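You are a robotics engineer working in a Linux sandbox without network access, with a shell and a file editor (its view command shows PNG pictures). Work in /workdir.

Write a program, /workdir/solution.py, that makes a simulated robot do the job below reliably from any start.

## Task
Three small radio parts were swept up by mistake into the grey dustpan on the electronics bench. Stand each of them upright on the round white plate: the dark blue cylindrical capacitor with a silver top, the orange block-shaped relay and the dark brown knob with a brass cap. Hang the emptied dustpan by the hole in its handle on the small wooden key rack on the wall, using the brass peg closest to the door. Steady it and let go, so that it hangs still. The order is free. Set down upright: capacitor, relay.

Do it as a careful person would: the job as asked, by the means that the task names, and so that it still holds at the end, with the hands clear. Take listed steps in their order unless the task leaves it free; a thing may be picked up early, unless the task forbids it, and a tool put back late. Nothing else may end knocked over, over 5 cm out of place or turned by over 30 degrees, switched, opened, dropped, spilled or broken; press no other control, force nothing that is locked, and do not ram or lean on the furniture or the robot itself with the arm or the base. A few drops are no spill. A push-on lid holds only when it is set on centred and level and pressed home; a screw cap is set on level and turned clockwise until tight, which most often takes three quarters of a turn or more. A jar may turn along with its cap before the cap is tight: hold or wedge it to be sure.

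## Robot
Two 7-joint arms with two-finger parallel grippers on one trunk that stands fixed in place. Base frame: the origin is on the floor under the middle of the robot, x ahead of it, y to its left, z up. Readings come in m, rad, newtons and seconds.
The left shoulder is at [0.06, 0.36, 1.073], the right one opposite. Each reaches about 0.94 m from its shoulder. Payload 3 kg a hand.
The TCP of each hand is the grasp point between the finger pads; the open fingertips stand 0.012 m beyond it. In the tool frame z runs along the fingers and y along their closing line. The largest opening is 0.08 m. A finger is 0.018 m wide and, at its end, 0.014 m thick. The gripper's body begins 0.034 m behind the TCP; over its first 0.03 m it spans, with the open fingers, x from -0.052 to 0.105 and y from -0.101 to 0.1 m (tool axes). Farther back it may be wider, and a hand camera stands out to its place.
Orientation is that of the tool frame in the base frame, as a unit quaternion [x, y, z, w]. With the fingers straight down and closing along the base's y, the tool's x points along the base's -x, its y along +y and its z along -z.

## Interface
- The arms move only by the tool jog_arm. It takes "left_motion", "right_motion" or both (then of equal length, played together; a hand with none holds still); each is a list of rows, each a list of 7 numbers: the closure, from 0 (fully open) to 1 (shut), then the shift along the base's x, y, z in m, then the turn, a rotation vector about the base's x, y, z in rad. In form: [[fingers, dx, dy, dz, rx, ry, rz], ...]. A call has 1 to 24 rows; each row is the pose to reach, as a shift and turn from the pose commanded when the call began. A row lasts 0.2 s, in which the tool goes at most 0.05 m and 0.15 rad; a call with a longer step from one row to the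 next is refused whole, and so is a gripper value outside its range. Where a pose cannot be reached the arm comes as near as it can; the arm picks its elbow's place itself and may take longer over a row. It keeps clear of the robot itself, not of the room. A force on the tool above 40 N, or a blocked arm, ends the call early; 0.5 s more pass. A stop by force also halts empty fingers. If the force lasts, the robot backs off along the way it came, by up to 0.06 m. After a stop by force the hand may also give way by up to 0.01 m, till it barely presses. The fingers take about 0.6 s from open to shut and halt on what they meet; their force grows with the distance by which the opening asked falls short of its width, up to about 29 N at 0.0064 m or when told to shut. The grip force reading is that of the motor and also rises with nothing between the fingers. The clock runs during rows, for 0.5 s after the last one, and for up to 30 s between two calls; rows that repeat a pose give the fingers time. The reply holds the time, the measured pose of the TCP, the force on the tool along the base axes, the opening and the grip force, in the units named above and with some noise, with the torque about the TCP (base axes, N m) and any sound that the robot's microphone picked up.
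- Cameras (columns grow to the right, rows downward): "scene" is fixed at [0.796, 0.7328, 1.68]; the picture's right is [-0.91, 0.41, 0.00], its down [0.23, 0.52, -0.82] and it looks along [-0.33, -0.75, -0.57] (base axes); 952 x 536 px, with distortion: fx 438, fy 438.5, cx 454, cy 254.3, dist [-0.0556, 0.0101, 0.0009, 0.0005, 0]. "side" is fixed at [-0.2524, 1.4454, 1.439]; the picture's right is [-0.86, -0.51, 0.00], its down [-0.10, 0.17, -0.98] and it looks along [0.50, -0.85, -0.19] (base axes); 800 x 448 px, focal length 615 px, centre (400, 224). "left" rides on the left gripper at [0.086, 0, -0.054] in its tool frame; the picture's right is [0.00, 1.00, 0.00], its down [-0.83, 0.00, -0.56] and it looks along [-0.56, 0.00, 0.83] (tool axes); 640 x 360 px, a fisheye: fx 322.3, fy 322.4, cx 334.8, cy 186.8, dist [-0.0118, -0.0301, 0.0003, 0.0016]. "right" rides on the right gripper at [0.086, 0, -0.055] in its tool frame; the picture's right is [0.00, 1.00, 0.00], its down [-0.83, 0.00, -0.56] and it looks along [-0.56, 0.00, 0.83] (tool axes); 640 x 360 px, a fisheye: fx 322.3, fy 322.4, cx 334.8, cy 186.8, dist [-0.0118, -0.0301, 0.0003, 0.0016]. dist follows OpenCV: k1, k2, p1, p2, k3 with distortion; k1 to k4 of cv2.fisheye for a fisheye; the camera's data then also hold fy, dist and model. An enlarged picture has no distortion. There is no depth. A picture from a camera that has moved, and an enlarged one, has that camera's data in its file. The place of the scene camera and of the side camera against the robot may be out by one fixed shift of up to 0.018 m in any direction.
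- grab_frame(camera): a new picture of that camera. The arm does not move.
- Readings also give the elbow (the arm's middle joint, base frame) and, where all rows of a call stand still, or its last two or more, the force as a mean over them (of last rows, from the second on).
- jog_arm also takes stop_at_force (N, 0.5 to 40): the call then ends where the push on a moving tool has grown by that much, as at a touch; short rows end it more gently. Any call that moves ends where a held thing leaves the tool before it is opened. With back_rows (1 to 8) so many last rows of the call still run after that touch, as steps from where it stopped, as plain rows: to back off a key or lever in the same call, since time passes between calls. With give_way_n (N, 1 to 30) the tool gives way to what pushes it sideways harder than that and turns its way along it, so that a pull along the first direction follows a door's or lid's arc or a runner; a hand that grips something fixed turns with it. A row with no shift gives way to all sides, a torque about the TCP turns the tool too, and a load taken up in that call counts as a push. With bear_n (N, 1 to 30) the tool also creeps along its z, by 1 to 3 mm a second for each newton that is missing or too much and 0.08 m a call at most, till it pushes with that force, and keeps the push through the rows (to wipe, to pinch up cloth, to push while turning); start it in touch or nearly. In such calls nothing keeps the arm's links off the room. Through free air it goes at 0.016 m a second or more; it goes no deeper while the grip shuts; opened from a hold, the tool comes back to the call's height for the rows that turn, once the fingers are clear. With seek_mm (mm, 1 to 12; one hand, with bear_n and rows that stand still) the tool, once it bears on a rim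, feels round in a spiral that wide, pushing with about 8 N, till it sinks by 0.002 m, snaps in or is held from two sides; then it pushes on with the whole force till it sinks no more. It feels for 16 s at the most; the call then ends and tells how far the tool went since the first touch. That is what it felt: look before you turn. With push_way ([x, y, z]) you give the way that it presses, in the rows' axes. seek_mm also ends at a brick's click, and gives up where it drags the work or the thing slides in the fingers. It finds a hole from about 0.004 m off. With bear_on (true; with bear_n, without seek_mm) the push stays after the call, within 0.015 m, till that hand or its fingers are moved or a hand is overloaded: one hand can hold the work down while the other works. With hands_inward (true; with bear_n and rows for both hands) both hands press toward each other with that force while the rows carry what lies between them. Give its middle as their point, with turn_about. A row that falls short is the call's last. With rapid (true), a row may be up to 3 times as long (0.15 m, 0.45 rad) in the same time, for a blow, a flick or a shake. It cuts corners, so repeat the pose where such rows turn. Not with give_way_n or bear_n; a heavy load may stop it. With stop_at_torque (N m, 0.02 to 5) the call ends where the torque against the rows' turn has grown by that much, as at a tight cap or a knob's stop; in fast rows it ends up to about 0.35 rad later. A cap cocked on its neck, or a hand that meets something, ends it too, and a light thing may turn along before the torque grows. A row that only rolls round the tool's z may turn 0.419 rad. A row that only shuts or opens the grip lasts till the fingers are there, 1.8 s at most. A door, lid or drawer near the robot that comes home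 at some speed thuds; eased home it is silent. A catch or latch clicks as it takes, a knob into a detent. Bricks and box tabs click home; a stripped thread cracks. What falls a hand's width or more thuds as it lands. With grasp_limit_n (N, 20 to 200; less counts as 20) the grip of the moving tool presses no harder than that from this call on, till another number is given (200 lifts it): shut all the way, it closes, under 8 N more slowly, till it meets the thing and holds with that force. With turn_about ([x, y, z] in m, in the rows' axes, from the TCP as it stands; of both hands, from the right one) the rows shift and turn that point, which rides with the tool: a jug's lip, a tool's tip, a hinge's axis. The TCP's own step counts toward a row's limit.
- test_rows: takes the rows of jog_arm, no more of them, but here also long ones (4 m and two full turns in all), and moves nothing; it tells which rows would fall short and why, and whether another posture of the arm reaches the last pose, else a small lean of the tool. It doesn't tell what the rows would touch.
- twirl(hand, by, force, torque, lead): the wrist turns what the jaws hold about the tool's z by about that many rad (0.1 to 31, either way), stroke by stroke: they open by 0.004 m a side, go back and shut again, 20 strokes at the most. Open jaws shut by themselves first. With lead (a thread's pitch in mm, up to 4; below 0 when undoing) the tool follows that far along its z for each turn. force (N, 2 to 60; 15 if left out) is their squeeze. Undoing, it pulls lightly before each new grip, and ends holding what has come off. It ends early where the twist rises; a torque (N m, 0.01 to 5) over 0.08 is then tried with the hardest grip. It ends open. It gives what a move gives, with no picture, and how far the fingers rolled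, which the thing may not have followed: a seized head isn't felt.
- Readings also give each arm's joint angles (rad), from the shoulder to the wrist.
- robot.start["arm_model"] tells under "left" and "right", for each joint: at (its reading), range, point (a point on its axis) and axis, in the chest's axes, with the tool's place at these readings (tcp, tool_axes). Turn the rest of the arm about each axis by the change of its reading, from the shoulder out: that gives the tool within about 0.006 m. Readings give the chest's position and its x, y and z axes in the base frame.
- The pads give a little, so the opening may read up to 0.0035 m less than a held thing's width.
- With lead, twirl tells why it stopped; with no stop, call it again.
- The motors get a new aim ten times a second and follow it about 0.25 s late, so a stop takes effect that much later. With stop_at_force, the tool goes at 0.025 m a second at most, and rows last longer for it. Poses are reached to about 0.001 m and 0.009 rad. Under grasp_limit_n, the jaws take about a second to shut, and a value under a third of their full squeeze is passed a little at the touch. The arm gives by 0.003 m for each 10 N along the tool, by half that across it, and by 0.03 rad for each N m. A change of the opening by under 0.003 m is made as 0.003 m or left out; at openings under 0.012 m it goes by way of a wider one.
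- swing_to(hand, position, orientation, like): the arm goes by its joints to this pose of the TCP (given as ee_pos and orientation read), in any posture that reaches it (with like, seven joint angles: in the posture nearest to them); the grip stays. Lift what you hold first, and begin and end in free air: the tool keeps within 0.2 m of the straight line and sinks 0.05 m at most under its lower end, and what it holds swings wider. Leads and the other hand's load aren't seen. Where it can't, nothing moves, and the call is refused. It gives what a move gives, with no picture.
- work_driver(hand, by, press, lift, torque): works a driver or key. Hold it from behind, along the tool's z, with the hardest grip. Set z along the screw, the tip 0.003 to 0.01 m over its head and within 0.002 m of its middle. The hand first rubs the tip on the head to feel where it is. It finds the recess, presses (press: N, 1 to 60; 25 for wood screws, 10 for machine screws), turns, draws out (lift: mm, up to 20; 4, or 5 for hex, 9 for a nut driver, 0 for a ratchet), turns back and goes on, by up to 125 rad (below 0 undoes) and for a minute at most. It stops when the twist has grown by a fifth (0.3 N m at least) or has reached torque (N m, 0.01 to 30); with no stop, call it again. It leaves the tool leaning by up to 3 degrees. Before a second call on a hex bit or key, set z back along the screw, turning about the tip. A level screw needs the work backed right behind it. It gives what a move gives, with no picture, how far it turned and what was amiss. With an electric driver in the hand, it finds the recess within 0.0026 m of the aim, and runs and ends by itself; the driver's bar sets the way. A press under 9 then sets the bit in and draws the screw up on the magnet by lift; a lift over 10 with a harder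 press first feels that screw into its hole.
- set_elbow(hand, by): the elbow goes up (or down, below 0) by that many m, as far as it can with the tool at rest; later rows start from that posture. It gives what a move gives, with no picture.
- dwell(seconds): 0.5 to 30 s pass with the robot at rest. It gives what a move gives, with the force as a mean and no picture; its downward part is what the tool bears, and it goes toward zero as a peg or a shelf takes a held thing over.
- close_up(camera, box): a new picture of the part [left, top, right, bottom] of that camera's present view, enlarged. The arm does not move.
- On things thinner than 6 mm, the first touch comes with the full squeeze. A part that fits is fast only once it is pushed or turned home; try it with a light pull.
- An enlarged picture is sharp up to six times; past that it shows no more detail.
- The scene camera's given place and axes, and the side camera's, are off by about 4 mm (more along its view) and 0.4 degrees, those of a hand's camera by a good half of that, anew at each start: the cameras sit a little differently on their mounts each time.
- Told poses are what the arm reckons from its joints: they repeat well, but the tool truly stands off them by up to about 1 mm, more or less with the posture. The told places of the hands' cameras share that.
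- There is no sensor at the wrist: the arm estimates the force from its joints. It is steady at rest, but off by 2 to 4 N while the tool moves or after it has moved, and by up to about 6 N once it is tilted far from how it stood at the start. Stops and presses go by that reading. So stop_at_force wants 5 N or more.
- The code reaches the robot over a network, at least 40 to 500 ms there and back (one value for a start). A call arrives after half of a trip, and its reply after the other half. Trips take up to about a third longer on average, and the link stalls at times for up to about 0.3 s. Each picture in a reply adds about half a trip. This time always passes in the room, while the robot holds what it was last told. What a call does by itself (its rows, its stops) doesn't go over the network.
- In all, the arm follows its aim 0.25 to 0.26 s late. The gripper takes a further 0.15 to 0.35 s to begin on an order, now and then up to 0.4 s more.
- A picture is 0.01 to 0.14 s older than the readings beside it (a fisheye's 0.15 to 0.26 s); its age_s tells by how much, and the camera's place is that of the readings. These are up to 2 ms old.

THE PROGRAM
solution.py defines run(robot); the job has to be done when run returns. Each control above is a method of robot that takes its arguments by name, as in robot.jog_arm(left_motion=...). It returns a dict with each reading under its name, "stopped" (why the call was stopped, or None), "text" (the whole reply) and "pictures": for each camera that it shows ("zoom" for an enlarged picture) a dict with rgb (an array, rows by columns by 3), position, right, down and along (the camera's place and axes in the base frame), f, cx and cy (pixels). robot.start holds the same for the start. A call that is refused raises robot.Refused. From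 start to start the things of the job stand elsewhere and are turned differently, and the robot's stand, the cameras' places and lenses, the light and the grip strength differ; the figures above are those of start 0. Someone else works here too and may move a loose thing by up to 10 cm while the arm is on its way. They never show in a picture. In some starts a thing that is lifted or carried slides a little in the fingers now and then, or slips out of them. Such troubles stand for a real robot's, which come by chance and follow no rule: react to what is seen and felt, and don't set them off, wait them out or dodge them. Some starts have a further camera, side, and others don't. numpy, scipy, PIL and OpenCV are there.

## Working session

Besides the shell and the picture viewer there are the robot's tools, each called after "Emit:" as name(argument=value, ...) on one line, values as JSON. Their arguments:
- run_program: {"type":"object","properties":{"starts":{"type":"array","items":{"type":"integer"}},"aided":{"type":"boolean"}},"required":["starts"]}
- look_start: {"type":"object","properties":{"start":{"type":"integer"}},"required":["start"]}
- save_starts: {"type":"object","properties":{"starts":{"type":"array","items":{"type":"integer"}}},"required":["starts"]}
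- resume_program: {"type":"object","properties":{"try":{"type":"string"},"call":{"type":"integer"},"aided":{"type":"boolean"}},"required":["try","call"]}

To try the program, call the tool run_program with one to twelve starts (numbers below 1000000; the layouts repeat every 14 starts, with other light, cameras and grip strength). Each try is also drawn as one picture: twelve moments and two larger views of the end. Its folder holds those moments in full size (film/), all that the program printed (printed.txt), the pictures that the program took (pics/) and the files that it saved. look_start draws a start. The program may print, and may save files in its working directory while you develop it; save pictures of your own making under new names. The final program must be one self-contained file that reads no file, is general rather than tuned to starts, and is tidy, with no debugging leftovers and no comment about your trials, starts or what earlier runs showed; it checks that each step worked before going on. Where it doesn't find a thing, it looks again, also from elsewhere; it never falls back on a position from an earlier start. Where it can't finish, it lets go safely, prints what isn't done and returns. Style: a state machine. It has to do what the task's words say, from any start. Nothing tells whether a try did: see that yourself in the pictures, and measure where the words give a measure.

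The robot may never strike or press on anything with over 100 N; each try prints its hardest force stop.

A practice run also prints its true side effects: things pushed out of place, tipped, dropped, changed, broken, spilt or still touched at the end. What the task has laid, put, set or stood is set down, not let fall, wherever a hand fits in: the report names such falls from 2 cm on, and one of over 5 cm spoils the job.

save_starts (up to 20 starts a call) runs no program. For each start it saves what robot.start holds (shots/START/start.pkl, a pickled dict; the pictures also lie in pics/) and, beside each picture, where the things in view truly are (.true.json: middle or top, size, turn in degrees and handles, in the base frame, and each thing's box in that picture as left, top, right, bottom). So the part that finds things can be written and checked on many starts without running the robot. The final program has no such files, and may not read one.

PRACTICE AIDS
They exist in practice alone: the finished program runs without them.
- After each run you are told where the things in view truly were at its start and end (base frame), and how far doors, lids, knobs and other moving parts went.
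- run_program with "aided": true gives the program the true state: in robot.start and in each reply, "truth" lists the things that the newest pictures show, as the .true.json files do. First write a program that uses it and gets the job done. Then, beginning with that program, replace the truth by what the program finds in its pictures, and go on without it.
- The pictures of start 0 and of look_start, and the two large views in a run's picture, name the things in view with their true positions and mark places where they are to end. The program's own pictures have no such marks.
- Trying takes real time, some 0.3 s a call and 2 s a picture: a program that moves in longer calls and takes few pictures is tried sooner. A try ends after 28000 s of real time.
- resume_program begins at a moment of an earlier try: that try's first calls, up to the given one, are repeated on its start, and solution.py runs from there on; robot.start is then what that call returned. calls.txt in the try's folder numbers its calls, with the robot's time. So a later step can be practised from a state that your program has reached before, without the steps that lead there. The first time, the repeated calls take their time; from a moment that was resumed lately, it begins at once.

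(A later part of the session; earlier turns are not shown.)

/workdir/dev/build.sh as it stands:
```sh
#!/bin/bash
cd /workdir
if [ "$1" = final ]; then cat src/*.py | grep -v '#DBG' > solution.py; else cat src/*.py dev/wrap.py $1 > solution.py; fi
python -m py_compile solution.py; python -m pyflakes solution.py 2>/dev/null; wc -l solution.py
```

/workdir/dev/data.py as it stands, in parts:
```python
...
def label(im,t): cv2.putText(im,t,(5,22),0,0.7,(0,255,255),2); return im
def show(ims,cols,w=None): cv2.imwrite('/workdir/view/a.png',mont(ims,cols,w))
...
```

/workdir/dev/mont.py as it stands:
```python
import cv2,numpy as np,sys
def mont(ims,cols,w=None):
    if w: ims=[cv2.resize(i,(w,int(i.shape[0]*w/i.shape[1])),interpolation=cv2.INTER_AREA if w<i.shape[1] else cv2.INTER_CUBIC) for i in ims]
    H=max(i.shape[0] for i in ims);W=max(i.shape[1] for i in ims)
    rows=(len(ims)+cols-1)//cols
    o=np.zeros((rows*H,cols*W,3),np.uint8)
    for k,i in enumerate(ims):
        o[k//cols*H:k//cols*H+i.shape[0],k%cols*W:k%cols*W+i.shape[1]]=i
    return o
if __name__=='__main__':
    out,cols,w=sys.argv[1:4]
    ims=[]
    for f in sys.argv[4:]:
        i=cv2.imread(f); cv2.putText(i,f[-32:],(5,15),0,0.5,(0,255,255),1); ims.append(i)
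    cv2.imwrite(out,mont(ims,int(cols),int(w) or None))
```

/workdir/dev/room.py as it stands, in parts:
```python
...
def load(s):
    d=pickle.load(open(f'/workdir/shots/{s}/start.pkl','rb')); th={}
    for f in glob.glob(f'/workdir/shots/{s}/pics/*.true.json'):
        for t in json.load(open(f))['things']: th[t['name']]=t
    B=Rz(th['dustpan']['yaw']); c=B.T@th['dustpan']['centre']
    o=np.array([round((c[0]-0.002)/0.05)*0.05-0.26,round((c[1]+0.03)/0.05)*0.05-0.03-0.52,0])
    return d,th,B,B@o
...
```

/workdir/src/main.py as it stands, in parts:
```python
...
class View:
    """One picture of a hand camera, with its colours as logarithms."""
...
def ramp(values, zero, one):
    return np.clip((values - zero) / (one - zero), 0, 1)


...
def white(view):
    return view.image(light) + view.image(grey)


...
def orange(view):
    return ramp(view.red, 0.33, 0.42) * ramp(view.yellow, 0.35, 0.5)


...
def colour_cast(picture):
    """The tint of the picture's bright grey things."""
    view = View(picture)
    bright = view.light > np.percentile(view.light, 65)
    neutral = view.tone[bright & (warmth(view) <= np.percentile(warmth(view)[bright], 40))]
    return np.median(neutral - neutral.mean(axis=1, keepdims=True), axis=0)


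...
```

Emit:
run_program(starts=[5,2,1,4,9], aided=true)

```text
start 5: the program ran to its end; ended at 198 s after 97 calls; force stops 0; side effects: none; picture: runs/026_start5/film.png
truly, at the start (base frame, m): capacitor middle [0.481, 0.155, 0.876], turned 135.0 degrees; side plate middle [0.634, -0.09, 0.87], turned -134.0 degrees; relay middle [0.565, 0.239, 0.876], turned 135.0 degrees; spare knob middle [0.509, 0.212, 0.872], turned 135.0 degrees; dustpan middle [0.482, 0.157, 0.892], turned 45.0 degrees; right key peg top [0.639, -0.371, 1.333], turned -135.0 degrees
truly, at the end (base frame, m): capacitor middle [0.675, -0.1, 0.879], turned 135.0 degrees; side plate middle [0.634, -0.089, 0.87], turned -134.0 degrees; relay middle [0.607, -0.062, 0.877], turned 136.0 degrees; spare knob middle [0.627, -0.096, 0.874], turned -150.0 degrees; dustpan middle [0.482, 0.157, 0.892], turned 45.0 degrees; right key peg top [0.639, -0.371, 1.333], turned -135.0 degrees; supply switch middle [0.728, 0.17, 0.893], turned to -0.0 degrees (shut 0.0, open 50.0); test fan rotor middle [0.791, 0.128, 1.041], turned to -0.0 degrees (shut 0.0, open 360.0); supply voltage dial middle [0.78, 0.217, 0.915], turned to 0.0 degrees (shut 0.0, open 120.0)
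truly, parts that move: test fan rotor turns from 0 (shut) to 360 (open) degrees: -0 at the start, -0 to -0 on the way, -0 at the end; supply switch turns from 0 (shut) to 50 (open) degrees: -0 at the start, -0 to -0 on the way, -0 at the end; supply voltage dial turns from 0 (shut) to 120 (open) degrees: 0 at the start, 0 to 0 on the way, 0 at the end; oscilloscope switch turns from 0 (shut) to 50 (open) degrees: -0 at the start, -0 to -0 on the way, -0 at the end; oscilloscope gain dial turns from 0 (shut) to 120 (open) degrees: 0 at the start, 0 to 0 on the way, 0 at the end; oscilloscope source dial turns from 0 (shut) to 90 (open) degrees: 0 at the start, 0 to 0 on the way, 0 at the end
carry: the left hand was stopped: stopped in row 9 (left hand): the held thing left the tool; the commanded pose is now the measured one
Not done: the dustpan doesn't hang on its peg

start 2: the program ran to its end; ended at 155 s after 74 calls; force stops 0; side effects: none; picture: runs/026_start2/film.png
truly, at the start (base frame, m): capacitor middle [0.516, 0.262, 0.876], turned 135.0 degrees; side plate middle [0.682, 0.01, 0.87], turned -139.0 degrees; relay middle [0.6, 0.345, 0.876], turned 135.0 degrees; spare knob middle [0.544, 0.318, 0.872], turned 135.0 degrees; dustpan middle [0.518, 0.263, 0.892], turned 45.0 degrees; right key peg top [0.675, -0.264, 1.333], turned -135.0 degrees
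truly, at the end (base frame, m): capacitor middle [0.72, -0.002, 0.879], turned 157.0 degrees; side plate middle [0.681, 0.011, 0.87], turned -139.0 degrees; relay middle [0.652, 0.039, 0.877], turned 135.0 degrees; spare knob middle [0.662, -0.025, 0.874], turned -172.0 degrees; dustpan middle [0.518, 0.263, 0.892], turned 45.0 degrees; right key peg top [0.675, -0.264, 1.333], turned -135.0 degrees; supply switch middle [0.763, 0.276, 0.893], turned to -0.0 degrees (shut 0.0, open 50.0); test fan rotor middle [0.826, 0.234, 1.041], turned to -0.0 degrees (shut 0.0, open 360.0); supply voltage dial middle [0.815, 0.323, 0.915], turned to 0.0 degrees (shut 0.0, open 120.0)
truly, parts that move: test fan rotor turns from 0 (shut) to 360 (open) degrees: -0 at the start, -0 to -0 on the way, -0 at the end; supply switch turns from 0 (shut) to 50 (open) degrees: -0 at the start, -0 to -0 on the way, -0 at the end; supply voltage dial turns from 0 (shut) to 120 (open) degrees: 0 at the start, 0 to 0 on the way, 0 at the end; oscilloscope switch turns from 0 (shut) to 50 (open) degrees: -0 at the start, -0 to -0 on the way, -0 at the end; oscilloscope gain dial turns from 0 (shut) to 120 (open) degrees: 0 at the start, 0 to 0 on the way, 0 at the end; oscilloscope source dial turns from 0 (shut) to 90 (open) degrees: 0 at the start, 0 to 0 on the way, 0 at the end
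Not done: the dustpan doesn't hang on its peg

start 1: the program ran to its end; ended at 167 s after 74 calls; force stops 0; side effects: none; picture: runs/026_start1/film.png
truly, at the start (base frame, m): capacitor middle [0.481, 0.297, 0.876], turned 135.0 degrees; side plate middle [0.617, 0.074, 0.87], turned -141.0 degrees; relay middle [0.565, 0.381, 0.876], turned 135.0 degrees; spare knob middle [0.509, 0.354, 0.872], turned 135.0 degrees; dustpan middle [0.482, 0.299, 0.892], turned 45.0 degrees; right key peg top [0.639, -0.229, 1.333], turned -135.0 degrees
truly, at the end (base frame, m): capacitor middle [0.655, 0.062, 0.879], turned 135.0 degrees; side plate middle [0.615, 0.075, 0.87], turned -141.0 degrees; relay middle [0.587, 0.103, 0.877], turned 135.0 degrees; spare knob middle [0.597, 0.039, 0.874], turned 157.0 degrees; dustpan middle [0.482, 0.299, 0.892], turned 45.0 degrees; right key peg top [0.639, -0.229, 1.333], turned -135.0 degrees; supply switch middle [0.728, 0.312, 0.893], turned to -0.0 degrees (shut 0.0, open 50.0); test fan rotor middle [0.791, 0.27, 1.041], turned to -0.0 degrees (shut 0.0, open 360.0); supply voltage dial middle [0.78, 0.358, 0.915], turned to 0.0 degrees (shut 0.0, open 120.0)
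truly, parts that move: test fan rotor turns from 0 (shut) to 360 (open) degrees: -0 at the start, -0 to -0 on the way, -0 at the end; supply switch turns from 0 (shut) to 50 (open) degrees: -0 at the start, -0 to -0 on the way, -0 at the end; supply voltage dial turns from 0 (shut) to 120 (open) degrees: 0 at the start, 0 to 0 on the way, 0 at the end; oscilloscope switch turns from 0 (shut) to 50 (open) degrees: -0 at the start, -0 to -0 on the way, -0 at the end; oscilloscope gain dial turns from 0 (shut) to 120 (open) degrees: 0 at the start, 0 to 0 on the way, 0 at the end; oscilloscope source dial turns from 0 (shut) to 90 (open) degrees: 0 at the start, 0 to 0 on the way, 0 at the end
Not done: the dustpan doesn't hang on its peg

start 4: the program ran to its end; ended at 197 s after 89 calls; force stops 0; side effects: none; picture: runs/026_start4/film.png
truly, at the start (base frame, m): capacitor middle [0.55, -0.08, 0.876], turned 90.0 degrees; side plate middle [0.499, -0.339, 0.87], turned -99.0 degrees; relay middle [0.669, -0.08, 0.876], turned 90.0 degrees; spare knob middle [0.61, -0.06, 0.872], turned 90.0 degrees; dustpan middle [0.552, -0.08, 0.892], turned 0.0 degrees; right key peg top [0.29, -0.564, 1.333], turned -180.0 degrees
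truly, at the end (base frame, m): capacitor middle [0.526, -0.366, 0.879], turned 30.0 degrees; side plate middle [0.496, -0.337, 0.87], turned -98.0 degrees; relay middle [0.46, -0.317, 0.877], turned 2.0 degrees; spare knob middle [0.469, -0.367, 0.874], turned 112.0 degrees; dustpan middle [0.552, -0.08, 0.892], turned 0.0 degrees; right key peg top [0.29, -0.564, 1.333], turned -180.0 degrees; supply switch middle [0.735, -0.244, 0.893], turned to -0.0 degrees (shut 0.0, open 50.0); test fan rotor middle [0.75, -0.318, 1.041], turned to -0.0 degrees (shut 0.0, open 360.0); supply voltage dial middle [0.805, -0.248, 0.915], turned to 0.0 degrees (shut 0.0, open 120.0)
truly, parts that move: test fan rotor turns from 0 (shut) to 360 (open) degrees: -0 at the start, -0 to -0 on the way, -0 at the end; supply switch turns from 0 (shut) to 50 (open) degrees: -0 at the start, -0 to -0 on the way, -0 at the end; supply voltage dial turns from 0 (shut) to 120 (open) degrees: 0 at the start, 0 to 0 on the way, 0 at the end; oscilloscope switch turns from 0 (shut) to 50 (open) degrees: -0 at the start, -0 to -0 on the way, -0 at the end; oscilloscope gain dial turns from 0 (shut) to 120 (open) degrees: 0 at the start, 0 to 0 on the way, 0 at the end; oscilloscope source dial turns from 0 (shut) to 90 (open) degrees: 0 at the start, 0 to 0 on the way, 0 at the end
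Not done: the dustpan doesn't hang on its peg

start 9: the program ran to its end; ended at 277 s after 124 calls; force stops 0; side effects: none; picture: runs/026_start9/film.png
truly, at the start (base frame, m): capacitor middle [0.481, 0.297, 0.876], turned 135.0 degrees; side plate middle [0.634, 0.062, 0.87], turned -141.0 degrees; relay middle [0.565, 0.381, 0.876], turned 135.0 degrees; spare knob middle [0.509, 0.354, 0.872], turned 135.0 degrees; dustpan middle [0.482, 0.299, 0.892], turned 45.0 degrees; right key peg top [0.639, -0.229, 1.333], turned -135.0 degrees
truly, at the end (base frame, m): capacitor middle [0.671, 0.05, 0.879], turned 95.0 degrees; side plate middle [0.634, 0.062, 0.87], turned -141.0 degrees; relay middle [0.605, 0.089, 0.877], turned -135.0 degrees; spare knob middle [0.612, 0.026, 0.874], turned -179.0 degrees; dustpan middle [0.482, 0.299, 0.892], turned 45.0 degrees; right key peg top [0.639, -0.229, 1.333], turned -135.0 degrees; supply switch middle [0.728, 0.312, 0.893], turned to -0.0 degrees (shut 0.0, open 50.0); test fan rotor middle [0.791, 0.27, 1.041], turned to -0.0 degrees (shut 0.0, open 360.0); supply voltage dial middle [0.78, 0.358, 0.915], turned to 0.0 degrees (shut 0.0, open 120.0)
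truly, parts that move: test fan rotor turns from 0 (shut) to 360 (open) degrees: -0 at the start, -0 to -0 on the way, -0 at the end; supply switch turns from 0 (shut) to 50 (open) degrees: -0 at the start, -0 to -0 on the way, -0 at the end; supply voltage dial turns from 0 (shut) to 120 (open) degrees: 0 at the start, 0 to 0 on the way, 0 at the end; oscilloscope switch turns from 0 (shut) to 50 (open) degrees: -0 at the start, -0 to -0 on the way, -0 at the end; oscilloscope gain dial turns from 0 (shut) to 120 (open) degrees: 0 at the start, 0 to 0 on the way, 0 at the end; oscilloscope source dial turns from 0 (shut) to 90 (open) degrees: 0 at the start, 0 to 0 on the way, 0 at the end; electronics bench right cable door turns from 0 (shut) to 100 (open) degrees: 0 at the start, 0 to 0 on the way, 0 at the end
carry: the left hand was stopped: stopped in row 9 (left hand): the held thing left the tool; the commanded pose is now the measured one
carry: the left hand was stopped: stopped in row 16 (left hand): the held thing left the tool; the commanded pose is now the measured one
Not done: the dustpan doesn't hang on its peg
```

```bash
cd /workdir; for s in 5 2 1 4 9; do echo == $s; sed -n '/FAKE/,$p' runs/026_start$s/log.txt | grep -E "FAKE|STATE|in the way|touch|TROUBLE|SOUND|moved" | cut -c1-150 | grep -v "moved capacitor" | head -40; done
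```

```text
== 5
FAKE ('relay', (0, 0, 0), 0) [ 0.608 -0.061  0.877] [ 0.676 -0.09   0.88 ]
STATE carry capacitor 145.7 14 call 70
STATE check_landing capacitor 150.8 14 call 72
   in the way ('relay', array([ 0.604, -0.067,  0.878]))
STATE carry capacitor 150.8 14 call 73
STATE check_landing capacitor 153.1 14 call 74
   in the way None
STATE set_down capacitor 153.1 14 call 75
   touch [ 0.209 -0.284  1.1  ] [-0.9  1.2  1.5] stopped in row 8 (left hand): the force on the tool changed by as much as was asked; the commanded po
STATE inspect capacitor 163.9 14 call 81
      moved spare knob [0.627, -0.096, 0.874] -150.0 0
STATE inspect relay 167.2 15 call 83
STATE survey None 170.9 17 call 85
STATE inspect knob 181.9 18 call 90
STATE survey None 187.5 19 call 92
STATE find_peg None 197.9 21 call 97
== 2
FAKE ('knob', (0.01, 0.005, 0), 0) [ 0.662 -0.026  0.874] [ 0.72  -0.002  0.88 ]
STATE carry capacitor 114.0 11 call 53
STATE check_landing capacitor 120.4 11 call 55
   in the way ('knob', array([ 0.659, -0.033,  0.878]))
STATE carry capacitor 120.4 11 call 56
STATE check_landing capacitor 123.7 11 call 57
   in the way None
STATE set_down capacitor 123.7 11 call 58
   touch [-0.21 -0.22  0.2 ] [0.5 1.2 1.7] stopped in row 10 (left hand): the force on the tool changed by as much as was asked; the commanded pose no
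STATE inspect capacitor 135.3 11 call 64
STATE inspect knob 138.7 12 call 66
STATE survey None 141.7 13 call 68
STATE find_peg None 154.5 14 call 74
== 1
FAKE ('relay', (-0.016, 0, 0), 0) [0.587 0.103 0.877] [0.655 0.063 0.88 ]
STATE carry capacitor 125.6 11 call 53
STATE check_landing capacitor 131.0 11 call 55
   in the way ('relay', array([0.58 , 0.096, 0.878]))
STATE carry capacitor 131.0 11 call 56
STATE check_landing capacitor 133.7 11 call 57
   in the way None
STATE set_down capacitor 133.7 12 call 58
   touch [0.413 0.004 0.3  ] [-0.7  0.3  1.2] stopped in row 9 (left hand): the force on the tool changed by as much as was asked; the commanded pose 
STATE inspect capacitor 146.9 12 call 64
STATE inspect relay 150.8 12 call 67
STATE survey None 153.7 14 call 69
STATE find_peg None 166.0 16 call 74
== 4
FAKE ('knob', (0, 0, 0), 1) [ 0.47  -0.367  0.874] [ 0.527 -0.367  0.88 ]
STATE carry capacitor 143.5 19 call 63
STATE check_landing capacitor 149.8 19 call 65
   in the way None
STATE set_down capacitor 149.8 19 call 66
   touch [ 0.385  0.462 16.   ] [-0.9  1.1  1.8] stopped in row 4 (right hand): the force on the tool changed by as much as was asked; the commanded p
STATE check_landing capacitor 155.7 19 call 70
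   in the way ('knob', array([ 0.46 , -0.367,  0.878]))
STATE carry capacitor 155.7 19 call 71
STATE check_landing capacitor 163.2 22 call 72
   in the way None
STATE set_down capacitor 163.2 22 call 73
   touch [ 0.262 -0.225  0.3  ] [-1.4 -0.8  1.8] stopped in row 9 (right hand): the force on the tool changed by as much as was asked; the commanded p
STATE inspect capacitor 174.8 22 call 79
STATE inspect knob 178.3 23 call 81
STATE survey None 182.4 24 call 83
STATE find_peg None 197.0 26 call 89
== 9
FAKE ('relay', (0.014, 0.008, 0), 2) [0.604 0.089 0.877] [0.672 0.051 0.88 ]
STATE carry capacitor 193.5 19 call 87
TROUBLE the left hand was stopped: stopped in row 16 (left hand): the held thing left the tool; the commanded pose is now the measured one
STATE back_off capacitor 201.3 19 call 89
STATE survey capacitor 204.1 19 call 91
STATE inspect relay 217.9 21 call 97
STATE inspect capacitor 222.8 22 call 99
STATE pick capacitor 227.8 23 call 101
STATE carry capacitor 242.1 23 call 107
STATE check_landing capacitor 250.0 23 call 109
   in the way None
STATE set_down capacitor 250.0 23 call 110
   touch [-0.146  0.048  0.1  ] [0.3 1.3 2. ] stopped in row 9 (left hand): the force on the tool changed by as much as was asked; the commanded pose 
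STATE inspect capacitor 262.0 23 call 116
STATE survey None 264.5 24 call 118
STATE find_peg None 277.4 26 call 124
```

```bash
cd /workdir; sed -n '/FAKE/,$p' runs/026_start5/log.txt | cut -c1-150 | head -60; grep -n "moved spare knob" runs/026_start5/log.txt | tail -4
```

```text
FAKE ('relay', (0, 0, 0), 0) [ 0.608 -0.061  0.877] [ 0.676 -0.09   0.88 ]
   way left 0 1 4 1 0.012 [ 0.46  -0.033 -0.006  2.478 -0.     0.697  1.236]
   grip 0 (np.float64(0.03499985647290485), 0, np.float64(-155.34590525326735)) 2 7
   pic 20
   still there 0.78
   width 0.0195
      moved capacitor [0.482, 0.154, 0.938] 134.0 1
STATE carry capacitor 145.7 14 call 70
   way left 0 4 0 1 0.008 [ 0.416  0.197 -0.003  2.172  0.001  0.773  1.199]
      moved capacitor [0.572, 0.136, 0.937] 135.0 0
   way left 0 7 4 1 0.008 [ 0.599  0.591  0.067  1.609 -0.046  0.943  1.469]
      moved capacitor [0.608, -0.061, 0.919] 135.0 1
STATE check_landing capacitor 150.8 14 call 72
   pic 21
   plate again [-1.85  0.86  0.  ] 0.54
   spot relay [ 0.604 -0.067  0.878] [0.491]
   in the way ('relay', array([ 0.604, -0.067,  0.878]))
STATE carry capacitor 150.8 14 call 73
   way left 0 40 4 1 0.008 [ 0.631  0.876  0.019  1.115 -0.016  1.15   1.437]
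      moved capacitor [0.675, -0.099, 0.918] 135.0 1
STATE check_landing capacitor 153.1 14 call 74
   pic 22
   plate again [-1.21   1.368  0.   ] 0.57
   spot relay [ 0.615 -0.054  0.878] [0.242 0.008]
   spot knob [ 0.615 -0.128  0.878] [0.474 0.055]
   in the way None
STATE set_down capacitor 153.1 14 call 75
      moved capacitor [0.675, -0.1, 0.9] 135.0 1
      moved capacitor [0.675, -0.1, 0.884] 135.0 1
      moved capacitor [0.675, -0.1, 0.879] 135.0 1
   STOP call 78 stopped in row 8 (left hand): the force on the tool changed by as much
   touch [ 0.209 -0.284  1.1  ] [-0.9  1.2  1.5] stopped in row 8 (left hand): the force on the tool changed by as much as was asked; the commanded po
STATE inspect capacitor 163.9 14 call 81
   way left 5 42 4 2 0.012 [ 0.673  0.474  0.05   1.74  -0.365  0.675  0.887]
      moved spare knob [0.627, -0.096, 0.874] -150.0 0
   pic 23
   spot capacitor [ 0.675 -0.1    0.878] [0.454]
   read capacitor [1] [ 0.679 -0.101  0.878] 0 0.96 0.75
   check relay [-3. -5.  1.] 0 knob [ -7. -28.   0.] 0 capacitor [ 4. -1. -1.] 0
STATE inspect relay 167.2 15 call 83
   way left 1 42 4 2 0.012 [ 0.608  0.558  0.067  1.586 -0.042  0.999  1.126]
   pic 24
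   spot relay [ 0.608 -0.063  0.878] [0.535]
   read relay [1] [ 0.608 -0.061  0.877] 0 0.77 0.42
   check relay [ 1.  1. -0.] 0 knob [ -7. -28.   0.] 0 capacitor [ 4. -1. -1.] 0
STATE survey None 170.9 17 call 85
   way right 0 3 4 1 0.025 [ 0.19  -0.688  0.023  1.754  0.017  2.075  0.216]
   way left 0 6 10 2 0.012 [ 0.428 -0.022  0.012  1.839  0.331  1.453  1.167]
   pic 25
   plate, pan 0.99 0.8
   way left 0 6 10 1 0.012 [ 0.497 -0.574 -0.073  2.542 -0.027  1.087 -0.163]
   pic 26
   plate, pan 0.99 0.86
   spot relay [ 0.611 -0.068  0.875] [0.43  0.081]
   spot knob [ 0.622 -0.096  0.875] [0.171 0.058]
   spot capacitor [ 0.676 -0.101  0.875] [0.345 0.007]
   check relay [ 1.  1. -0.] 0 capacitor [ 4. -1. -1.] 0 knob [-5.  0.  1.] 0
STATE inspect knob 181.9 18 call 90
   way left 1 42 4 2 0.012 [ 0.571  0.674  0.144  1.409 -0.102  1.067  1.171]
   pic 27
111:      moved spare knob [0.617, -0.125, 0.895] -150.0 0
112:      moved spare knob [0.617, -0.125, 0.879] -150.0 0
113:      moved spare knob [0.617, -0.125, 0.874] -150.0 0
163:      moved spare knob [0.627, -0.096, 0.874] -150.0 0
```

```bash
cd /workdir; cp src/main.py dev/backup/main_v10.py; dev/build.sh final; python dev/undefined.py solution.py | grep -v "unused local"; grep -n "DBG\|log(\|keep(\|check(\|time\." solution.py; cp solution.py dev/backup/solution_run027.py
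```

```text
1692 solution.py
unused globals {'run', 'PLATE_SECTOR'}
attrs never read {'__mul__', '__init__', '__call__'}
long []
307:        self.tone = (np.log(rgb + 4) - cast).astype(np.float32)
```

Emit:
run_program(starts=[59,61,62,63,64,65,66,67,68,69,70,102])

```text
start 59: the program ran to its end; ended at 252 s after 117 calls; force stops 0; side effects: none; picture: runs/027_start59/film.png
truly, at the start (base frame, m): capacitor middle [0.551, 0.297, 0.876], turned 135.0 degrees; side plate middle [0.735, 0.034, 0.87], turned 133.0 degrees; relay middle [0.635, 0.381, 0.876], turned 135.0 degrees; spare knob middle [0.58, 0.354, 0.872], turned 135.0 degrees; dustpan middle [0.553, 0.299, 0.892], turned 45.0 degrees; right key peg top [0.71, -0.229, 1.333], turned -135.0 degrees
truly, at the end (base frame, m): capacitor middle [0.772, 0.023, 0.879], turned 136.0 degrees; side plate middle [0.734, 0.035, 0.87], turned 133.0 degrees; relay middle [0.704, 0.062, 0.877], turned 134.0 degrees; spare knob middle [0.714, -0.002, 0.874], turned -172.0 degrees; dustpan middle [0.705, -0.223, 1.17], turned 131.0 degrees; right key peg top [0.71, -0.229, 1.333], turned -135.0 degrees; supply switch middle [0.798, 0.312, 0.893], turned to -0.0 degrees (shut 0.0, open 50.0); test fan rotor middle [0.862, 0.27, 1.041], turned to -0.0 degrees (shut 0.0, open 360.0); supply voltage dial middle [0.851, 0.358, 0.915], turned to 0.0 degrees (shut 0.0, open 120.0)
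truly, parts that move: test fan rotor turns from 0 (shut) to 360 (open) degrees: -0 at the start, -0 to -0 on the way, -0 at the end; supply switch turns from 0 (shut) to 50 (open) degrees: -0 at the start, -0 to -0 on the way, -0 at the end; supply voltage dial turns from 0 (shut) to 120 (open) degrees: 0 at the start, 0 to 0 on the way, 0 at the end; oscilloscope switch turns from 0 (shut) to 50 (open) degrees: -0 at the start, -0 to -0 on the way, -0 at the end; oscilloscope gain dial turns from 0 (shut) to 120 (open) degrees: 0 at the start, 0 to 0 on the way, 0 at the end; oscilloscope source dial turns from 0 (shut) to 90 (open) degrees: 0 at the start, 0 to 0 on the way, 0 at the end
Done.

start 61: the program ran to its end; ended at 255 s after 117 calls; force stops 0; side effects: none; picture: runs/027_start61/film.png
truly, at the start (base frame, m): capacitor middle [0.481, 0.155, 0.876], turned 135.0 degrees; side plate middle [0.634, -0.09, 0.87], turned -134.0 degrees; relay middle [0.565, 0.239, 0.876], turned 135.0 degrees; spare knob middle [0.509, 0.212, 0.872], turned 135.0 degrees; dustpan middle [0.482, 0.157, 0.892], turned 45.0 degrees; right key peg top [0.639, -0.371, 1.333], turned -135.0 degrees
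truly, at the end (base frame, m): capacitor middle [0.673, -0.1, 0.879], turned 136.0 degrees; side plate middle [0.633, -0.089, 0.87], turned -134.0 degrees; relay middle [0.604, -0.06, 0.877], turned 136.0 degrees; spare knob middle [0.614, -0.125, 0.874], turned 158.0 degrees; dustpan middle [0.634, -0.364, 1.17], turned 135.0 degrees; right key peg top [0.639, -0.371, 1.333], turned -135.0 degrees; supply switch middle [0.728, 0.17, 0.893], turned to -0.0 degrees (shut 0.0, open 50.0); test fan rotor middle [0.791, 0.128, 1.041], turned to -0.0 degrees (shut 0.0, open 360.0); supply voltage dial middle [0.78, 0.217, 0.915], turned to 0.0 degrees (shut 0.0, open 120.0)
truly, parts that move: test fan rotor turns from 0 (shut) to 360 (open) degrees: -0 at the start, -0 to -0 on the way, -0 at the end; supply switch turns from 0 (shut) to 50 (open) degrees: -0 at the start, -0 to -0 on the way, -0 at the end; supply voltage dial turns from 0 (shut) to 120 (open) degrees: 0 at the start, 0 to 0 on the way, 0 at the end; oscilloscope switch turns from 0 (shut) to 50 (open) degrees: -0 at the start, -0 to -0 on the way, -0 at the end; oscilloscope gain dial turns from 0 (shut) to 120 (open) degrees: 0 at the start, 0 to 0 on the way, 0 at the end; oscilloscope source dial turns from 0 (shut) to 90 (open) degrees: 0 at the start, 0 to 0 on the way, 0 at the end
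Done.

start 62: the program ran to its end; ended at 258 s after 115 calls; force stops 0; side effects: none; picture: runs/027_start62/film.png
truly, at the start (base frame, m): capacitor middle [0.551, 0.226, 0.876], turned 135.0 degrees; side plate middle [0.687, 0.011, 0.87], turned -48.0 degrees; relay middle [0.635, 0.31, 0.876], turned 135.0 degrees; spare knob middle [0.58, 0.283, 0.872], turned 135.0 degrees; dustpan middle [0.553, 0.228, 0.892], turned 45.0 degrees; right key peg top [0.71, -0.3, 1.333], turned -135.0 degrees
truly, at the end (base frame, m): capacitor middle [0.727, 0.001, 0.879], turned 136.0 degrees; side plate middle [0.685, 0.013, 0.87], turned -48.0 degrees; relay middle [0.658, 0.041, 0.877], turned 134.0 degrees; spare knob middle [0.668, -0.023, 0.874], turned 158.0 degrees; dustpan middle [0.705, -0.293, 1.17], turned 132.0 degrees; right key peg top [0.71, -0.3, 1.333], turned -135.0 degrees; supply switch middle [0.798, 0.241, 0.893], turned to -0.0 degrees (shut 0.0, open 50.0); test fan rotor middle [0.862, 0.199, 1.041], turned to -0.0 degrees (shut 0.0, open 360.0); supply voltage dial middle [0.851, 0.288, 0.915], turned to 0.0 degrees (shut 0.0, open 120.0)
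truly, parts that move: test fan rotor turns from 0 (shut) to 360 (open) degrees: -0 at the start, -0 to -0 on the way, -0 at the end; supply switch turns from 0 (shut) to 50 (open) degrees: -0 at the start, -0 to -0 on the way, -0 at the end; supply voltage dial turns from 0 (shut) to 120 (open) degrees: 0 at the start, 0 to 0 on the way, 0 at the end; oscilloscope switch turns from 0 (shut) to 50 (open) degrees: -0 at the start, -0 to -0 on the way, -0 at the end; oscilloscope gain dial turns from 0 (shut) to 120 (open) degrees: 0 at the start, 0 to 0 on the way, 0 at the end; oscilloscope source dial turns from 0 (shut) to 90 (open) degrees: 0 at the start, 0 to 0 on the way, 0 at the end
Done.

start 63: the program ran to its end; ended at 280 s after 120 calls; force stops 0; side effects: none; picture: runs/027_start63/film.png
truly, at the start (base frame, m): capacitor middle [0.445, 0.262, 0.876], turned 135.0 degrees; side plate middle [0.576, 0.028, 0.87], turned -45.0 degrees; relay middle [0.529, 0.345, 0.876], turned 135.0 degrees; spare knob middle [0.474, 0.318, 0.872], turned 135.0 degrees; dustpan middle [0.447, 0.263, 0.892], turned 45.0 degrees; right key peg top [0.604, -0.264, 1.333], turned -135.0 degrees
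truly, at the end (base frame, m): capacitor middle [0.614, 0.018, 0.879], turned 135.0 degrees; side plate middle [0.576, 0.028, 0.87], turned -45.0 degrees; relay middle [0.548, 0.057, 0.877], turned 135.0 degrees; spare knob middle [0.555, -0.006, 0.874], turned 157.0 degrees; dustpan middle [0.6, -0.258, 1.17], turned 132.0 degrees; right key peg top [0.604, -0.264, 1.333], turned -135.0 degrees; supply switch middle [0.692, 0.277, 0.893], turned to -0.0 degrees (shut 0.0, open 50.0); test fan rotor middle [0.756, 0.234, 1.041], turned to -0.0 degrees (shut 0.0, open 360.0); supply voltage dial middle [0.745, 0.323, 0.915], turned to 0.0 degrees (shut 0.0, open 120.0)
truly, parts that move: test fan rotor turns from 0 (shut) to 360 (open) degrees: -0 at the start, -0 to -0 on the way, -0 at the end; supply switch turns from 0 (shut) to 50 (open) degrees: -0 at the start, -0 to -0 on the way, -0 at the end; supply voltage dial turns from 0 (shut) to 120 (open) degrees: 0 at the start, 0 to 0 on the way, 0 at the end; oscilloscope switch turns from 0 (shut) to 50 (open) degrees: -0 at the start, -0 to -0 on the way, -0 at the end; oscilloscope gain dial turns from 0 (shut) to 120 (open) degrees: 0 at the start, 0 to 0 on the way, 0 at the end; oscilloscope source dial turns from 0 (shut) to 90 (open) degrees: 0 at the start, 0 to 0 on the way, 0 at the end
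Done.

start 64: the program ran to its end; ended at 493 s after 207 calls; force stops 0; side effects: none; picture: runs/027_start64/film.png
truly, at the start (base frame, m): capacitor middle [0.516, 0.262, 0.876], turned 135.0 degrees; side plate middle [0.683, 0.018, 0.87], turned 157.0 degrees; relay middle [0.6, 0.345, 0.876], turned 135.0 degrees; spare knob middle [0.544, 0.318, 0.872], turned 135.0 degrees; dustpan middle [0.518, 0.263, 0.892], turned 45.0 degrees; right key peg top [0.675, -0.264, 1.333], turned -135.0 degrees
truly, at the end (base frame, m): capacitor middle [0.717, 0.01, 0.879], turned 160.0 degrees; side plate middle [0.68, 0.021, 0.87], turned 156.0 degrees; relay middle [0.651, 0.049, 0.877], turned -45.0 degrees; spare knob middle [0.66, -0.015, 0.874], turned -128.0 degrees; dustpan middle [0.67, -0.258, 1.17], turned 132.0 degrees; right key peg top [0.675, -0.264, 1.333], turned -135.0 degrees; supply switch middle [0.763, 0.276, 0.893], turned to -0.0 degrees (shut 0.0, open 50.0); test fan rotor middle [0.826, 0.234, 1.041], turned to -0.0 degrees (shut 0.0, open 360.0); supply voltage dial middle [0.815, 0.323, 0.915], turned to 0.0 degrees (shut 0.0, open 120.0)
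truly, parts that move: test fan rotor turns from 0 (shut) to 360 (open) degrees: -0 at the start, -0 to -0 on the way, -0 at the end; supply switch turns from 0 (shut) to 50 (open) degrees: -0 at the start, -0 to -0 on the way, -0 at the end; supply voltage dial turns from 0 (shut) to 120 (open) degrees: 0 at the start, 0 to 0 on the way, 0 at the end; oscilloscope switch turns from 0 (shut) to 50 (open) degrees: -0 at the start, -0 to -0 on the way, -0 at the end; oscilloscope gain dial turns from 0 (shut) to 120 (open) degrees: 0 at the start, 0 to 0 on the way, 0 at the end; oscilloscope source dial turns from 0 (shut) to 90 (open) degrees: 0 at the start, 0 to 0 on the way, 0 at the end; electronics bench right cable door turns from 0 (shut) to 100 (open) degrees: 0 at the start, 0 to 0 on the way, 0 at the end
carry: the left hand was stopped: stopped in row 6 (left hand): the held thing left the tool; the commanded pose is now the measured one
inspect: the knob isn't where it seemed to be
carry: the left hand was stopped: stopped in row 6 (left hand): the held thing left the tool; the commanded pose is now the measured one
pick_pan: the right hand was stopped: stopped in row 10 (right hand): the held thing left the tool; the commanded pose is now the measured one
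Done.

start 65: the program ran to its end; ended at 326 s after 158 calls; force stops 0; side effects: none; picture: runs/027_start65/film.png
truly, at the start (base frame, m): capacitor middle [0.481, 0.297, 0.876], turned 135.0 degrees; side plate middle [0.634, 0.062, 0.87], turned -141.0 degrees; relay middle [0.565, 0.381, 0.876], turned 135.0 degrees; spare knob middle [0.509, 0.354, 0.872], turned 135.0 degrees; dustpan middle [0.482, 0.299, 0.892], turned 45.0 degrees; right key peg top [0.639, -0.229, 1.333], turned -135.0 degrees
truly, at the end (base frame, m): capacitor middle [0.672, 0.051, 0.879], turned 154.0 degrees; side plate middle [0.634, 0.062, 0.87], turned -141.0 degrees; relay middle [0.605, 0.09, 0.877], turned 136.0 degrees; spare knob middle [0.614, 0.028, 0.874], turned 158.0 degrees; dustpan middle [0.635, -0.223, 1.17], turned 131.0 degrees; right key peg top [0.639, -0.229, 1.333], turned -135.0 degrees; supply switch middle [0.728, 0.312, 0.893], turned to -0.0 degrees (shut 0.0, open 50.0); test fan rotor middle [0.791, 0.27, 1.041], turned to -0.0 degrees (shut 0.0, open 360.0); supply voltage dial middle [0.78, 0.358, 0.915], turned to 0.0 degrees (shut 0.0, open 120.0)
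truly, parts that move: test fan rotor turns from 0 (shut) to 360 (open) degrees: -0 at the start, -0 to -0 on the way, -0 at the end; supply switch turns from 0 (shut) to 50 (open) degrees: -0 at the start, -0 to -0 on the way, -0 at the end; supply voltage dial turns from 0 (shut) to 120 (open) degrees: 0 at the start, 0 to 0 on the way, 0 at the end; oscilloscope switch turns from 0 (shut) to 50 (open) degrees: -0 at the start, -0 to -0 on the way, -0 at the end; oscilloscope gain dial turns from 0 (shut) to 120 (open) degrees: 0 at the start, 0 to 0 on the way, 0 at the end; oscilloscope source dial turns from 0 (shut) to 90 (open) degrees: 0 at the start, 0 to 0 on the way, 0 at the end
carry: the left hand was stopped: stopped in row 7 (left hand): the held thing left the tool; the commanded pose is now the measured one
pick_pan: the right hand was stopped: stopped in row 10 (right hand): the held thing left the tool; the commanded pose is now the measured one
Done.

start 66: the program ran to its end; ended at 323 s after 147 calls; force stops 0; side effects: none; picture: runs/027_start66/film.png
truly, at the start (base frame, m): capacitor middle [0.445, 0.262, 0.876], turned 135.0 degrees; side plate middle [0.626, 0.006, 0.87], turned -27.0 degrees; relay middle [0.529, 0.345, 0.876], turned 135.0 degrees; spare knob middle [0.474, 0.318, 0.872], turned 135.0 degrees; dustpan middle [0.447, 0.263, 0.892], turned 45.0 degrees; right key peg top [0.604, -0.264, 1.333], turned -135.0 degrees
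truly, at the end (base frame, m): capacitor middle [0.665, -0.005, 0.879], turned 135.0 degrees; side plate middle [0.625, 0.007, 0.87], turned -27.0 degrees; relay middle [0.597, 0.035, 0.877], turned 134.0 degrees; spare knob middle [0.606, -0.029, 0.874], turned -171.0 degrees; dustpan middle [0.598, -0.258, 1.17], turned 132.0 degrees; right key peg top [0.604, -0.264, 1.333], turned -135.0 degrees; supply switch middle [0.692, 0.276, 0.893], turned to -0.0 degrees (shut 0.0, open 50.0); test fan rotor middle [0.756, 0.234, 1.041], turned to -0.0 degrees (shut 0.0, open 360.0); supply voltage dial middle [0.745, 0.323, 0.915], turned to 0.0 degrees (shut 0.0, open 120.0)
truly, parts that move: test fan rotor turns from 0 (shut) to 360 (open) degrees: -0 at the start, -0 to -0 on the way, -0 at the end; supply switch turns from 0 (shut) to 50 (open) degrees: -0 at the start, -0 to -0 on the way, -0 at the end; supply voltage dial turns from 0 (shut) to 120 (open) degrees: 0 at the start, 0 to 0 on the way, 0 at the end; oscilloscope switch turns from 0 (shut) to 50 (open) degrees: -0 at the start, -0 to -0 on the way, -0 at the end; oscilloscope gain dial turns from 0 (shut) to 120 (open) degrees: 0 at the start, 0 to 0 on the way, 0 at the end; oscilloscope source dial turns from 0 (shut) to 90 (open) degrees: 0 at the start, 0 to 0 on the way, 0 at the end
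pick_pan: the right hand was stopped: stopped in row 11 (right hand): the held thing left the tool; the commanded pose is now the measured one
Done.

start 67: the program ran to its end; ended at 282 s after 127 calls; force stops 0; side effects: none; picture: runs/027_start67/film.png
truly, at the start (base frame, m): capacitor middle [0.445, 0.262, 0.876], turned 135.0 degrees; side plate middle [0.578, 0.05, 0.87], turned -133.0 degrees; relay middle [0.529, 0.345, 0.876], turned 135.0 degrees; spare knob middle [0.474, 0.318, 0.872], turned 135.0 degrees; dustpan middle [0.447, 0.263, 0.892], turned 45.0 degrees; right key peg top [0.604, -0.264, 1.333], turned -135.0 degrees
truly, at the end (base frame, m): capacitor middle [0.615, 0.038, 0.879], turned 136.0 degrees; side plate middle [0.578, 0.05, 0.87], turned -133.0 degrees; relay middle [0.55, 0.077, 0.877], turned 135.0 degrees; spare knob middle [0.557, 0.013, 0.874], turned 158.0 degrees; dustpan middle [0.599, -0.258, 1.17], turned 133.0 degrees; right key peg top [0.604, -0.264, 1.333], turned -135.0 degrees; supply switch middle [0.692, 0.276, 0.893], turned to -0.0 degrees (shut 0.0, open 50.0); test fan rotor middle [0.756, 0.234, 1.041], turned to -0.0 degrees (shut 0.0, open 360.0); supply voltage dial middle [0.745, 0.323, 0.915], turned to 0.0 degrees (shut 0.0, open 120.0)
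truly, parts that move: test fan rotor turns from 0 (shut) to 360 (open) degrees: -0 at the start, -0 to -0 on the way, -0 at the end; supply switch turns from 0 (shut) to 50 (open) degrees: -0 at the start, -0 to -0 on the way, -0 at the end; supply voltage dial turns from 0 (shut) to 120 (open) degrees: 0 at the start, 0 to 0 on the way, 0 at the end; oscilloscope switch turns from 0 (shut) to 50 (open) degrees: -0 at the start, -0 to -0 on the way, -0 at the end; oscilloscope gain dial turns from 0 (shut) to 120 (open) degrees: 0 at the start, 0 to 0 on the way, 0 at the end; oscilloscope source dial turns from 0 (shut) to 90 (open) degrees: 0 at the start, 0 to 0 on the way, 0 at the end
Done.

start 68: the program ran to its end; ended at 272 s after 120 calls; force stops 0; side effects: none; picture: runs/027_start68/film.png
truly, at the start (base frame, m): capacitor middle [0.445, 0.332, 0.876], turned 135.0 degrees; side plate middle [0.598, 0.134, 0.87], turned -40.0 degrees; relay middle [0.529, 0.416, 0.876], turned 135.0 degrees; spare knob middle [0.474, 0.389, 0.872], turned 135.0 degrees; dustpan middle [0.447, 0.334, 0.892], turned 45.0 degrees; right key peg top [0.604, -0.194, 1.333], turned -135.0 degrees
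truly, at the end (base frame, m): capacitor middle [0.637, 0.123, 0.879], turned 136.0 degrees; side plate middle [0.596, 0.135, 0.87], turned -40.0 degrees; relay middle [0.569, 0.162, 0.877], turned 135.0 degrees; spare knob middle [0.579, 0.099, 0.874], turned 158.0 degrees; dustpan middle [0.599, -0.188, 1.17], turned 133.0 degrees; right key peg top [0.604, -0.194, 1.333], turned -135.0 degrees; supply switch middle [0.692, 0.347, 0.893], turned to -0.0 degrees (shut 0.0, open 50.0); test fan rotor middle [0.756, 0.305, 1.041], turned to -0.0 degrees (shut 0.0, open 360.0); supply voltage dial middle [0.745, 0.394, 0.915], turned to 0.0 degrees (shut 0.0, open 120.0)
truly, parts that move: test fan rotor turns from 0 (shut) to 360 (open) degrees: -0 at the start, -0 to -0 on the way, -0 at the end; supply switch turns from 0 (shut) to 50 (open) degrees: -0 at the start, -0 to -0 on the way, -0 at the end; supply voltage dial turns from 0 (shut) to 120 (open) degrees: 0 at the start, 0 to 0 on the way, 0 at the end; oscilloscope switch turns from 0 (shut) to 50 (open) degrees: -0 at the start, -0 to -0 on the way, -0 at the end; oscilloscope gain dial turns from 0 (shut) to 120 (open) degrees: 0 at the start, 0 to 0 on the way, 0 at the end; oscilloscope source dial turns from 0 (shut) to 90 (open) degrees: 0 at the start, 0 to 0 on the way, 0 at the end
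Done.

start 69: the program ran to its end; ended at 293 s after 117 calls; force stops 0; side effects: none; picture: runs/027_start69/film.png
truly, at the start (base frame, m): capacitor middle [0.516, 0.332, 0.876], turned 135.0 degrees; side plate middle [0.675, 0.129, 0.87], turned 129.0 degrees; relay middle [0.6, 0.416, 0.876], turned 135.0 degrees; spare knob middle [0.544, 0.389, 0.872], turned 135.0 degrees; dustpan middle [0.518, 0.334, 0.892], turned 45.0 degrees; right key peg top [0.675, -0.194, 1.333], turned -135.0 degrees
truly, at the end (base frame, m): capacitor middle [0.711, 0.117, 0.879], turned 135.0 degrees; side plate middle [0.673, 0.13, 0.87], turned 129.0 degrees; relay middle [0.644, 0.156, 0.877], turned 135.0 degrees; spare knob middle [0.653, 0.093, 0.874], turned 159.0 degrees; dustpan middle [0.67, -0.188, 1.17], turned 131.0 degrees; right key peg top [0.675, -0.194, 1.333], turned -135.0 degrees; supply switch middle [0.763, 0.347, 0.893], turned to -0.0 degrees (shut 0.0, open 50.0); test fan rotor middle [0.826, 0.305, 1.041], turned to -0.0 degrees (shut 0.0, open 360.0); supply voltage dial middle [0.815, 0.394, 0.915], turned to 0.0 degrees (shut 0.0, open 120.0)
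truly, parts that move: test fan rotor turns from 0 (shut) to 360 (open) degrees: -0 at the start, -0 to -0 on the way, -0 at the end; supply switch turns from 0 (shut) to 50 (open) degrees: -0 at the start, -0 to -0 on the way, -0 at the end; supply voltage dial turns from 0 (shut) to 120 (open) degrees: 0 at the start, 0 to 0 on the way, 0 at the end; oscilloscope switch turns from 0 (shut) to 50 (open) degrees: -0 at the start, -0 to -0 on the way, -0 at the end; oscilloscope gain dial turns from 0 (shut) to 120 (open) degrees: 0 at the start, 0 to 0 on the way, 0 at the end; oscilloscope source dial turns from 0 (shut) to 90 (open) degrees: 0 at the start, 0 to 0 on the way, 0 at the end
Done.

start 70: the program ran to its end; ended at 249 s after 116 calls; force stops 0; side effects: none; picture: runs/027_start70/film.png
truly, at the start (base frame, m): capacitor middle [0.516, 0.262, 0.876], turned 135.0 degrees; side plate middle [0.668, 0.025, 0.87], turned 37.0 degrees; relay middle [0.6, 0.345, 0.876], turned 135.0 degrees; spare knob middle [0.544, 0.318, 0.872], turned 135.0 degrees; dustpan middle [0.518, 0.263, 0.892], turned 45.0 degrees; right key peg top [0.675, -0.264, 1.333], turned -135.0 degrees
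truly, at the end (base frame, m): capacitor middle [0.705, 0.012, 0.879], turned 135.0 degrees; side plate middle [0.665, 0.027, 0.87], turned 37.0 degrees; relay middle [0.636, 0.052, 0.877], turned 135.0 degrees; spare knob middle [0.646, -0.012, 0.874], turned 158.0 degrees; dustpan middle [0.67, -0.257, 1.17], turned 132.0 degrees; right key peg top [0.675, -0.264, 1.333], turned -135.0 degrees; supply switch middle [0.763, 0.277, 0.893], turned to -0.0 degrees (shut 0.0, open 50.0); test fan rotor middle [0.826, 0.234, 1.041], turned to -0.0 degrees (shut 0.0, open 360.0); supply voltage dial middle [0.815, 0.323, 0.915], turned to 0.0 degrees (shut 0.0, open 120.0)
truly, parts that move: test fan rotor turns from 0 (shut) to 360 (open) degrees: -0 at the start, -0 to -0 on the way, -0 at the end; supply switch turns from 0 (shut) to 50 (open) degrees: -0 at the start, -0 to -0 on the way, -0 at the end; supply voltage dial turns from 0 (shut) to 120 (open) degrees: 0 at the start, 0 to 0 on the way, 0 at the end; oscilloscope switch turns from 0 (shut) to 50 (open) degrees: -0 at the start, -0 to -0 on the way, -0 at the end; oscilloscope gain dial turns from 0 (shut) to 120 (open) degrees: 0 at the start, 0 to 0 on the way, 0 at the end; oscilloscope source dial turns from 0 (shut) to 90 (open) degrees: 0 at the start, 0 to 0 on the way, 0 at the end
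Done.

start 102: the program ran to its end; ended at 293 s after 128 calls; force stops 0; side effects: none; picture: runs/027_start102/film.png
truly, at the start (base frame, m): capacitor middle [0.55, -0.08, 0.876], turned 90.0 degrees; side plate middle [0.499, -0.339, 0.87], turned -99.0 degrees; relay middle [0.669, -0.08, 0.876], turned 90.0 degrees; spare knob middle [0.61, -0.06, 0.872], turned 90.0 degrees; dustpan middle [0.552, -0.08, 0.892], turned 0.0 degrees; right key peg top [0.29, -0.564, 1.333], turned -180.0 degrees
truly, at the end (base frame, m): capacitor middle [0.48, -0.372, 0.879], turned 60.0 degrees; side plate middle [0.499, -0.339, 0.87], turned -99.0 degrees; relay middle [0.48, -0.304, 0.877], turned 180.0 degrees; spare knob middle [0.459, -0.338, 0.874], turned 143.0 degrees; dustpan middle [0.291, -0.556, 1.17], turned 87.0 degrees; right key peg top [0.29, -0.564, 1.333], turned -180.0 degrees; supply switch middle [0.735, -0.244, 0.893], turned to -0.0 degrees (shut 0.0, open 50.0); test fan rotor middle [0.75, -0.318, 1.041], turned to -0.0 degrees (shut 0.0, open 360.0); supply voltage dial middle [0.805, -0.248, 0.915], turned to 0.0 degrees (shut 0.0, open 120.0)
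truly, parts that move: test fan rotor turns from 0 (shut) to 360 (open) degrees: -0 at the start, -0 to -0 on the way, -0 at the end; supply switch turns from 0 (shut) to 50 (open) degrees: -0 at the start, -0 to -0 on the way, -0 at the end; supply voltage dial turns from 0 (shut) to 120 (open) degrees: 0 at the start, 0 to 0 on the way, 0 at the end; oscilloscope switch turns from 0 (shut) to 50 (open) degrees: -0 at the start, -0 to -0 on the way, -0 at the end; oscilloscope gain dial turns from 0 (shut) to 120 (open) degrees: 0 at the start, 0 to 0 on the way, 0 at the end; oscilloscope source dial turns from 0 (shut) to 90 (open) degrees: 0 at the start, 0 to 0 on the way, 0 at the end
Done.
```

```bash
cd /workdir; cat > dev/ends.py <<'E'
# crops of the plate from the last overview of each try of a run
import sys; sys.path.insert(0,'/workdir/dev')
from data import *
ims=[]
for d in sorted(glob.glob(f'/workdir/runs/{sys.argv[1]}_start*'),key=lambda d:int(d.split('start')[1])):
    fs=sorted(f for f in glob.glob(d+'/pics/*.png') if 'zoom' not in f)
    best=None
    for f in fs[-2:]:
        p=json.load(open(f[:-3]+'json')); im=cv2.imread(f); p['rgb']=im[...,::-1]; v=View(p,colour_cast(p))
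        o=cv2.GaussianBlur(orange(v).astype(np.float32),None,4)*cv2.GaussianBlur(ramp(white(v),0.4,0.7).astype(np.float32),None,14)
        y,x=np.unravel_index(o.argmax(),o.shape)
        if best is None or o.max()>best[0]: best=(o.max(),im,x,y)
    _,im,x,y=best; x=int(np.clip(x,75,565)); y=int(np.clip(y,60,300))
    ims.append(label(cv2.resize(im[y-60:y+60,x-75:x+75],None,fx=3,fy=3,interpolation=cv2.INTER_CUBIC),d.split('start')[1]))
show(ims,4,440)
E
python dev/ends.py 027; ls runs/027_start64/film runs/027_start64/pics | tail -30
```

```text
182_zoom.json
182_zoom.png
184_zoom.json
184_zoom.png
190_right.json
190_right.png
201_left.json
201_left.png
206_left.json
206_left.png
213_right.json
213_right.png
220_right.json
220_right.png
225_right.json
225_right.png
227_zoom.json
227_zoom.png
228_right.json
228_right.png
231_right.json
231_right.png
239_right.json
239_right.png
241_right.json
241_right.png
245_left.json
245_left.png
250_left.json
250_left.png
```

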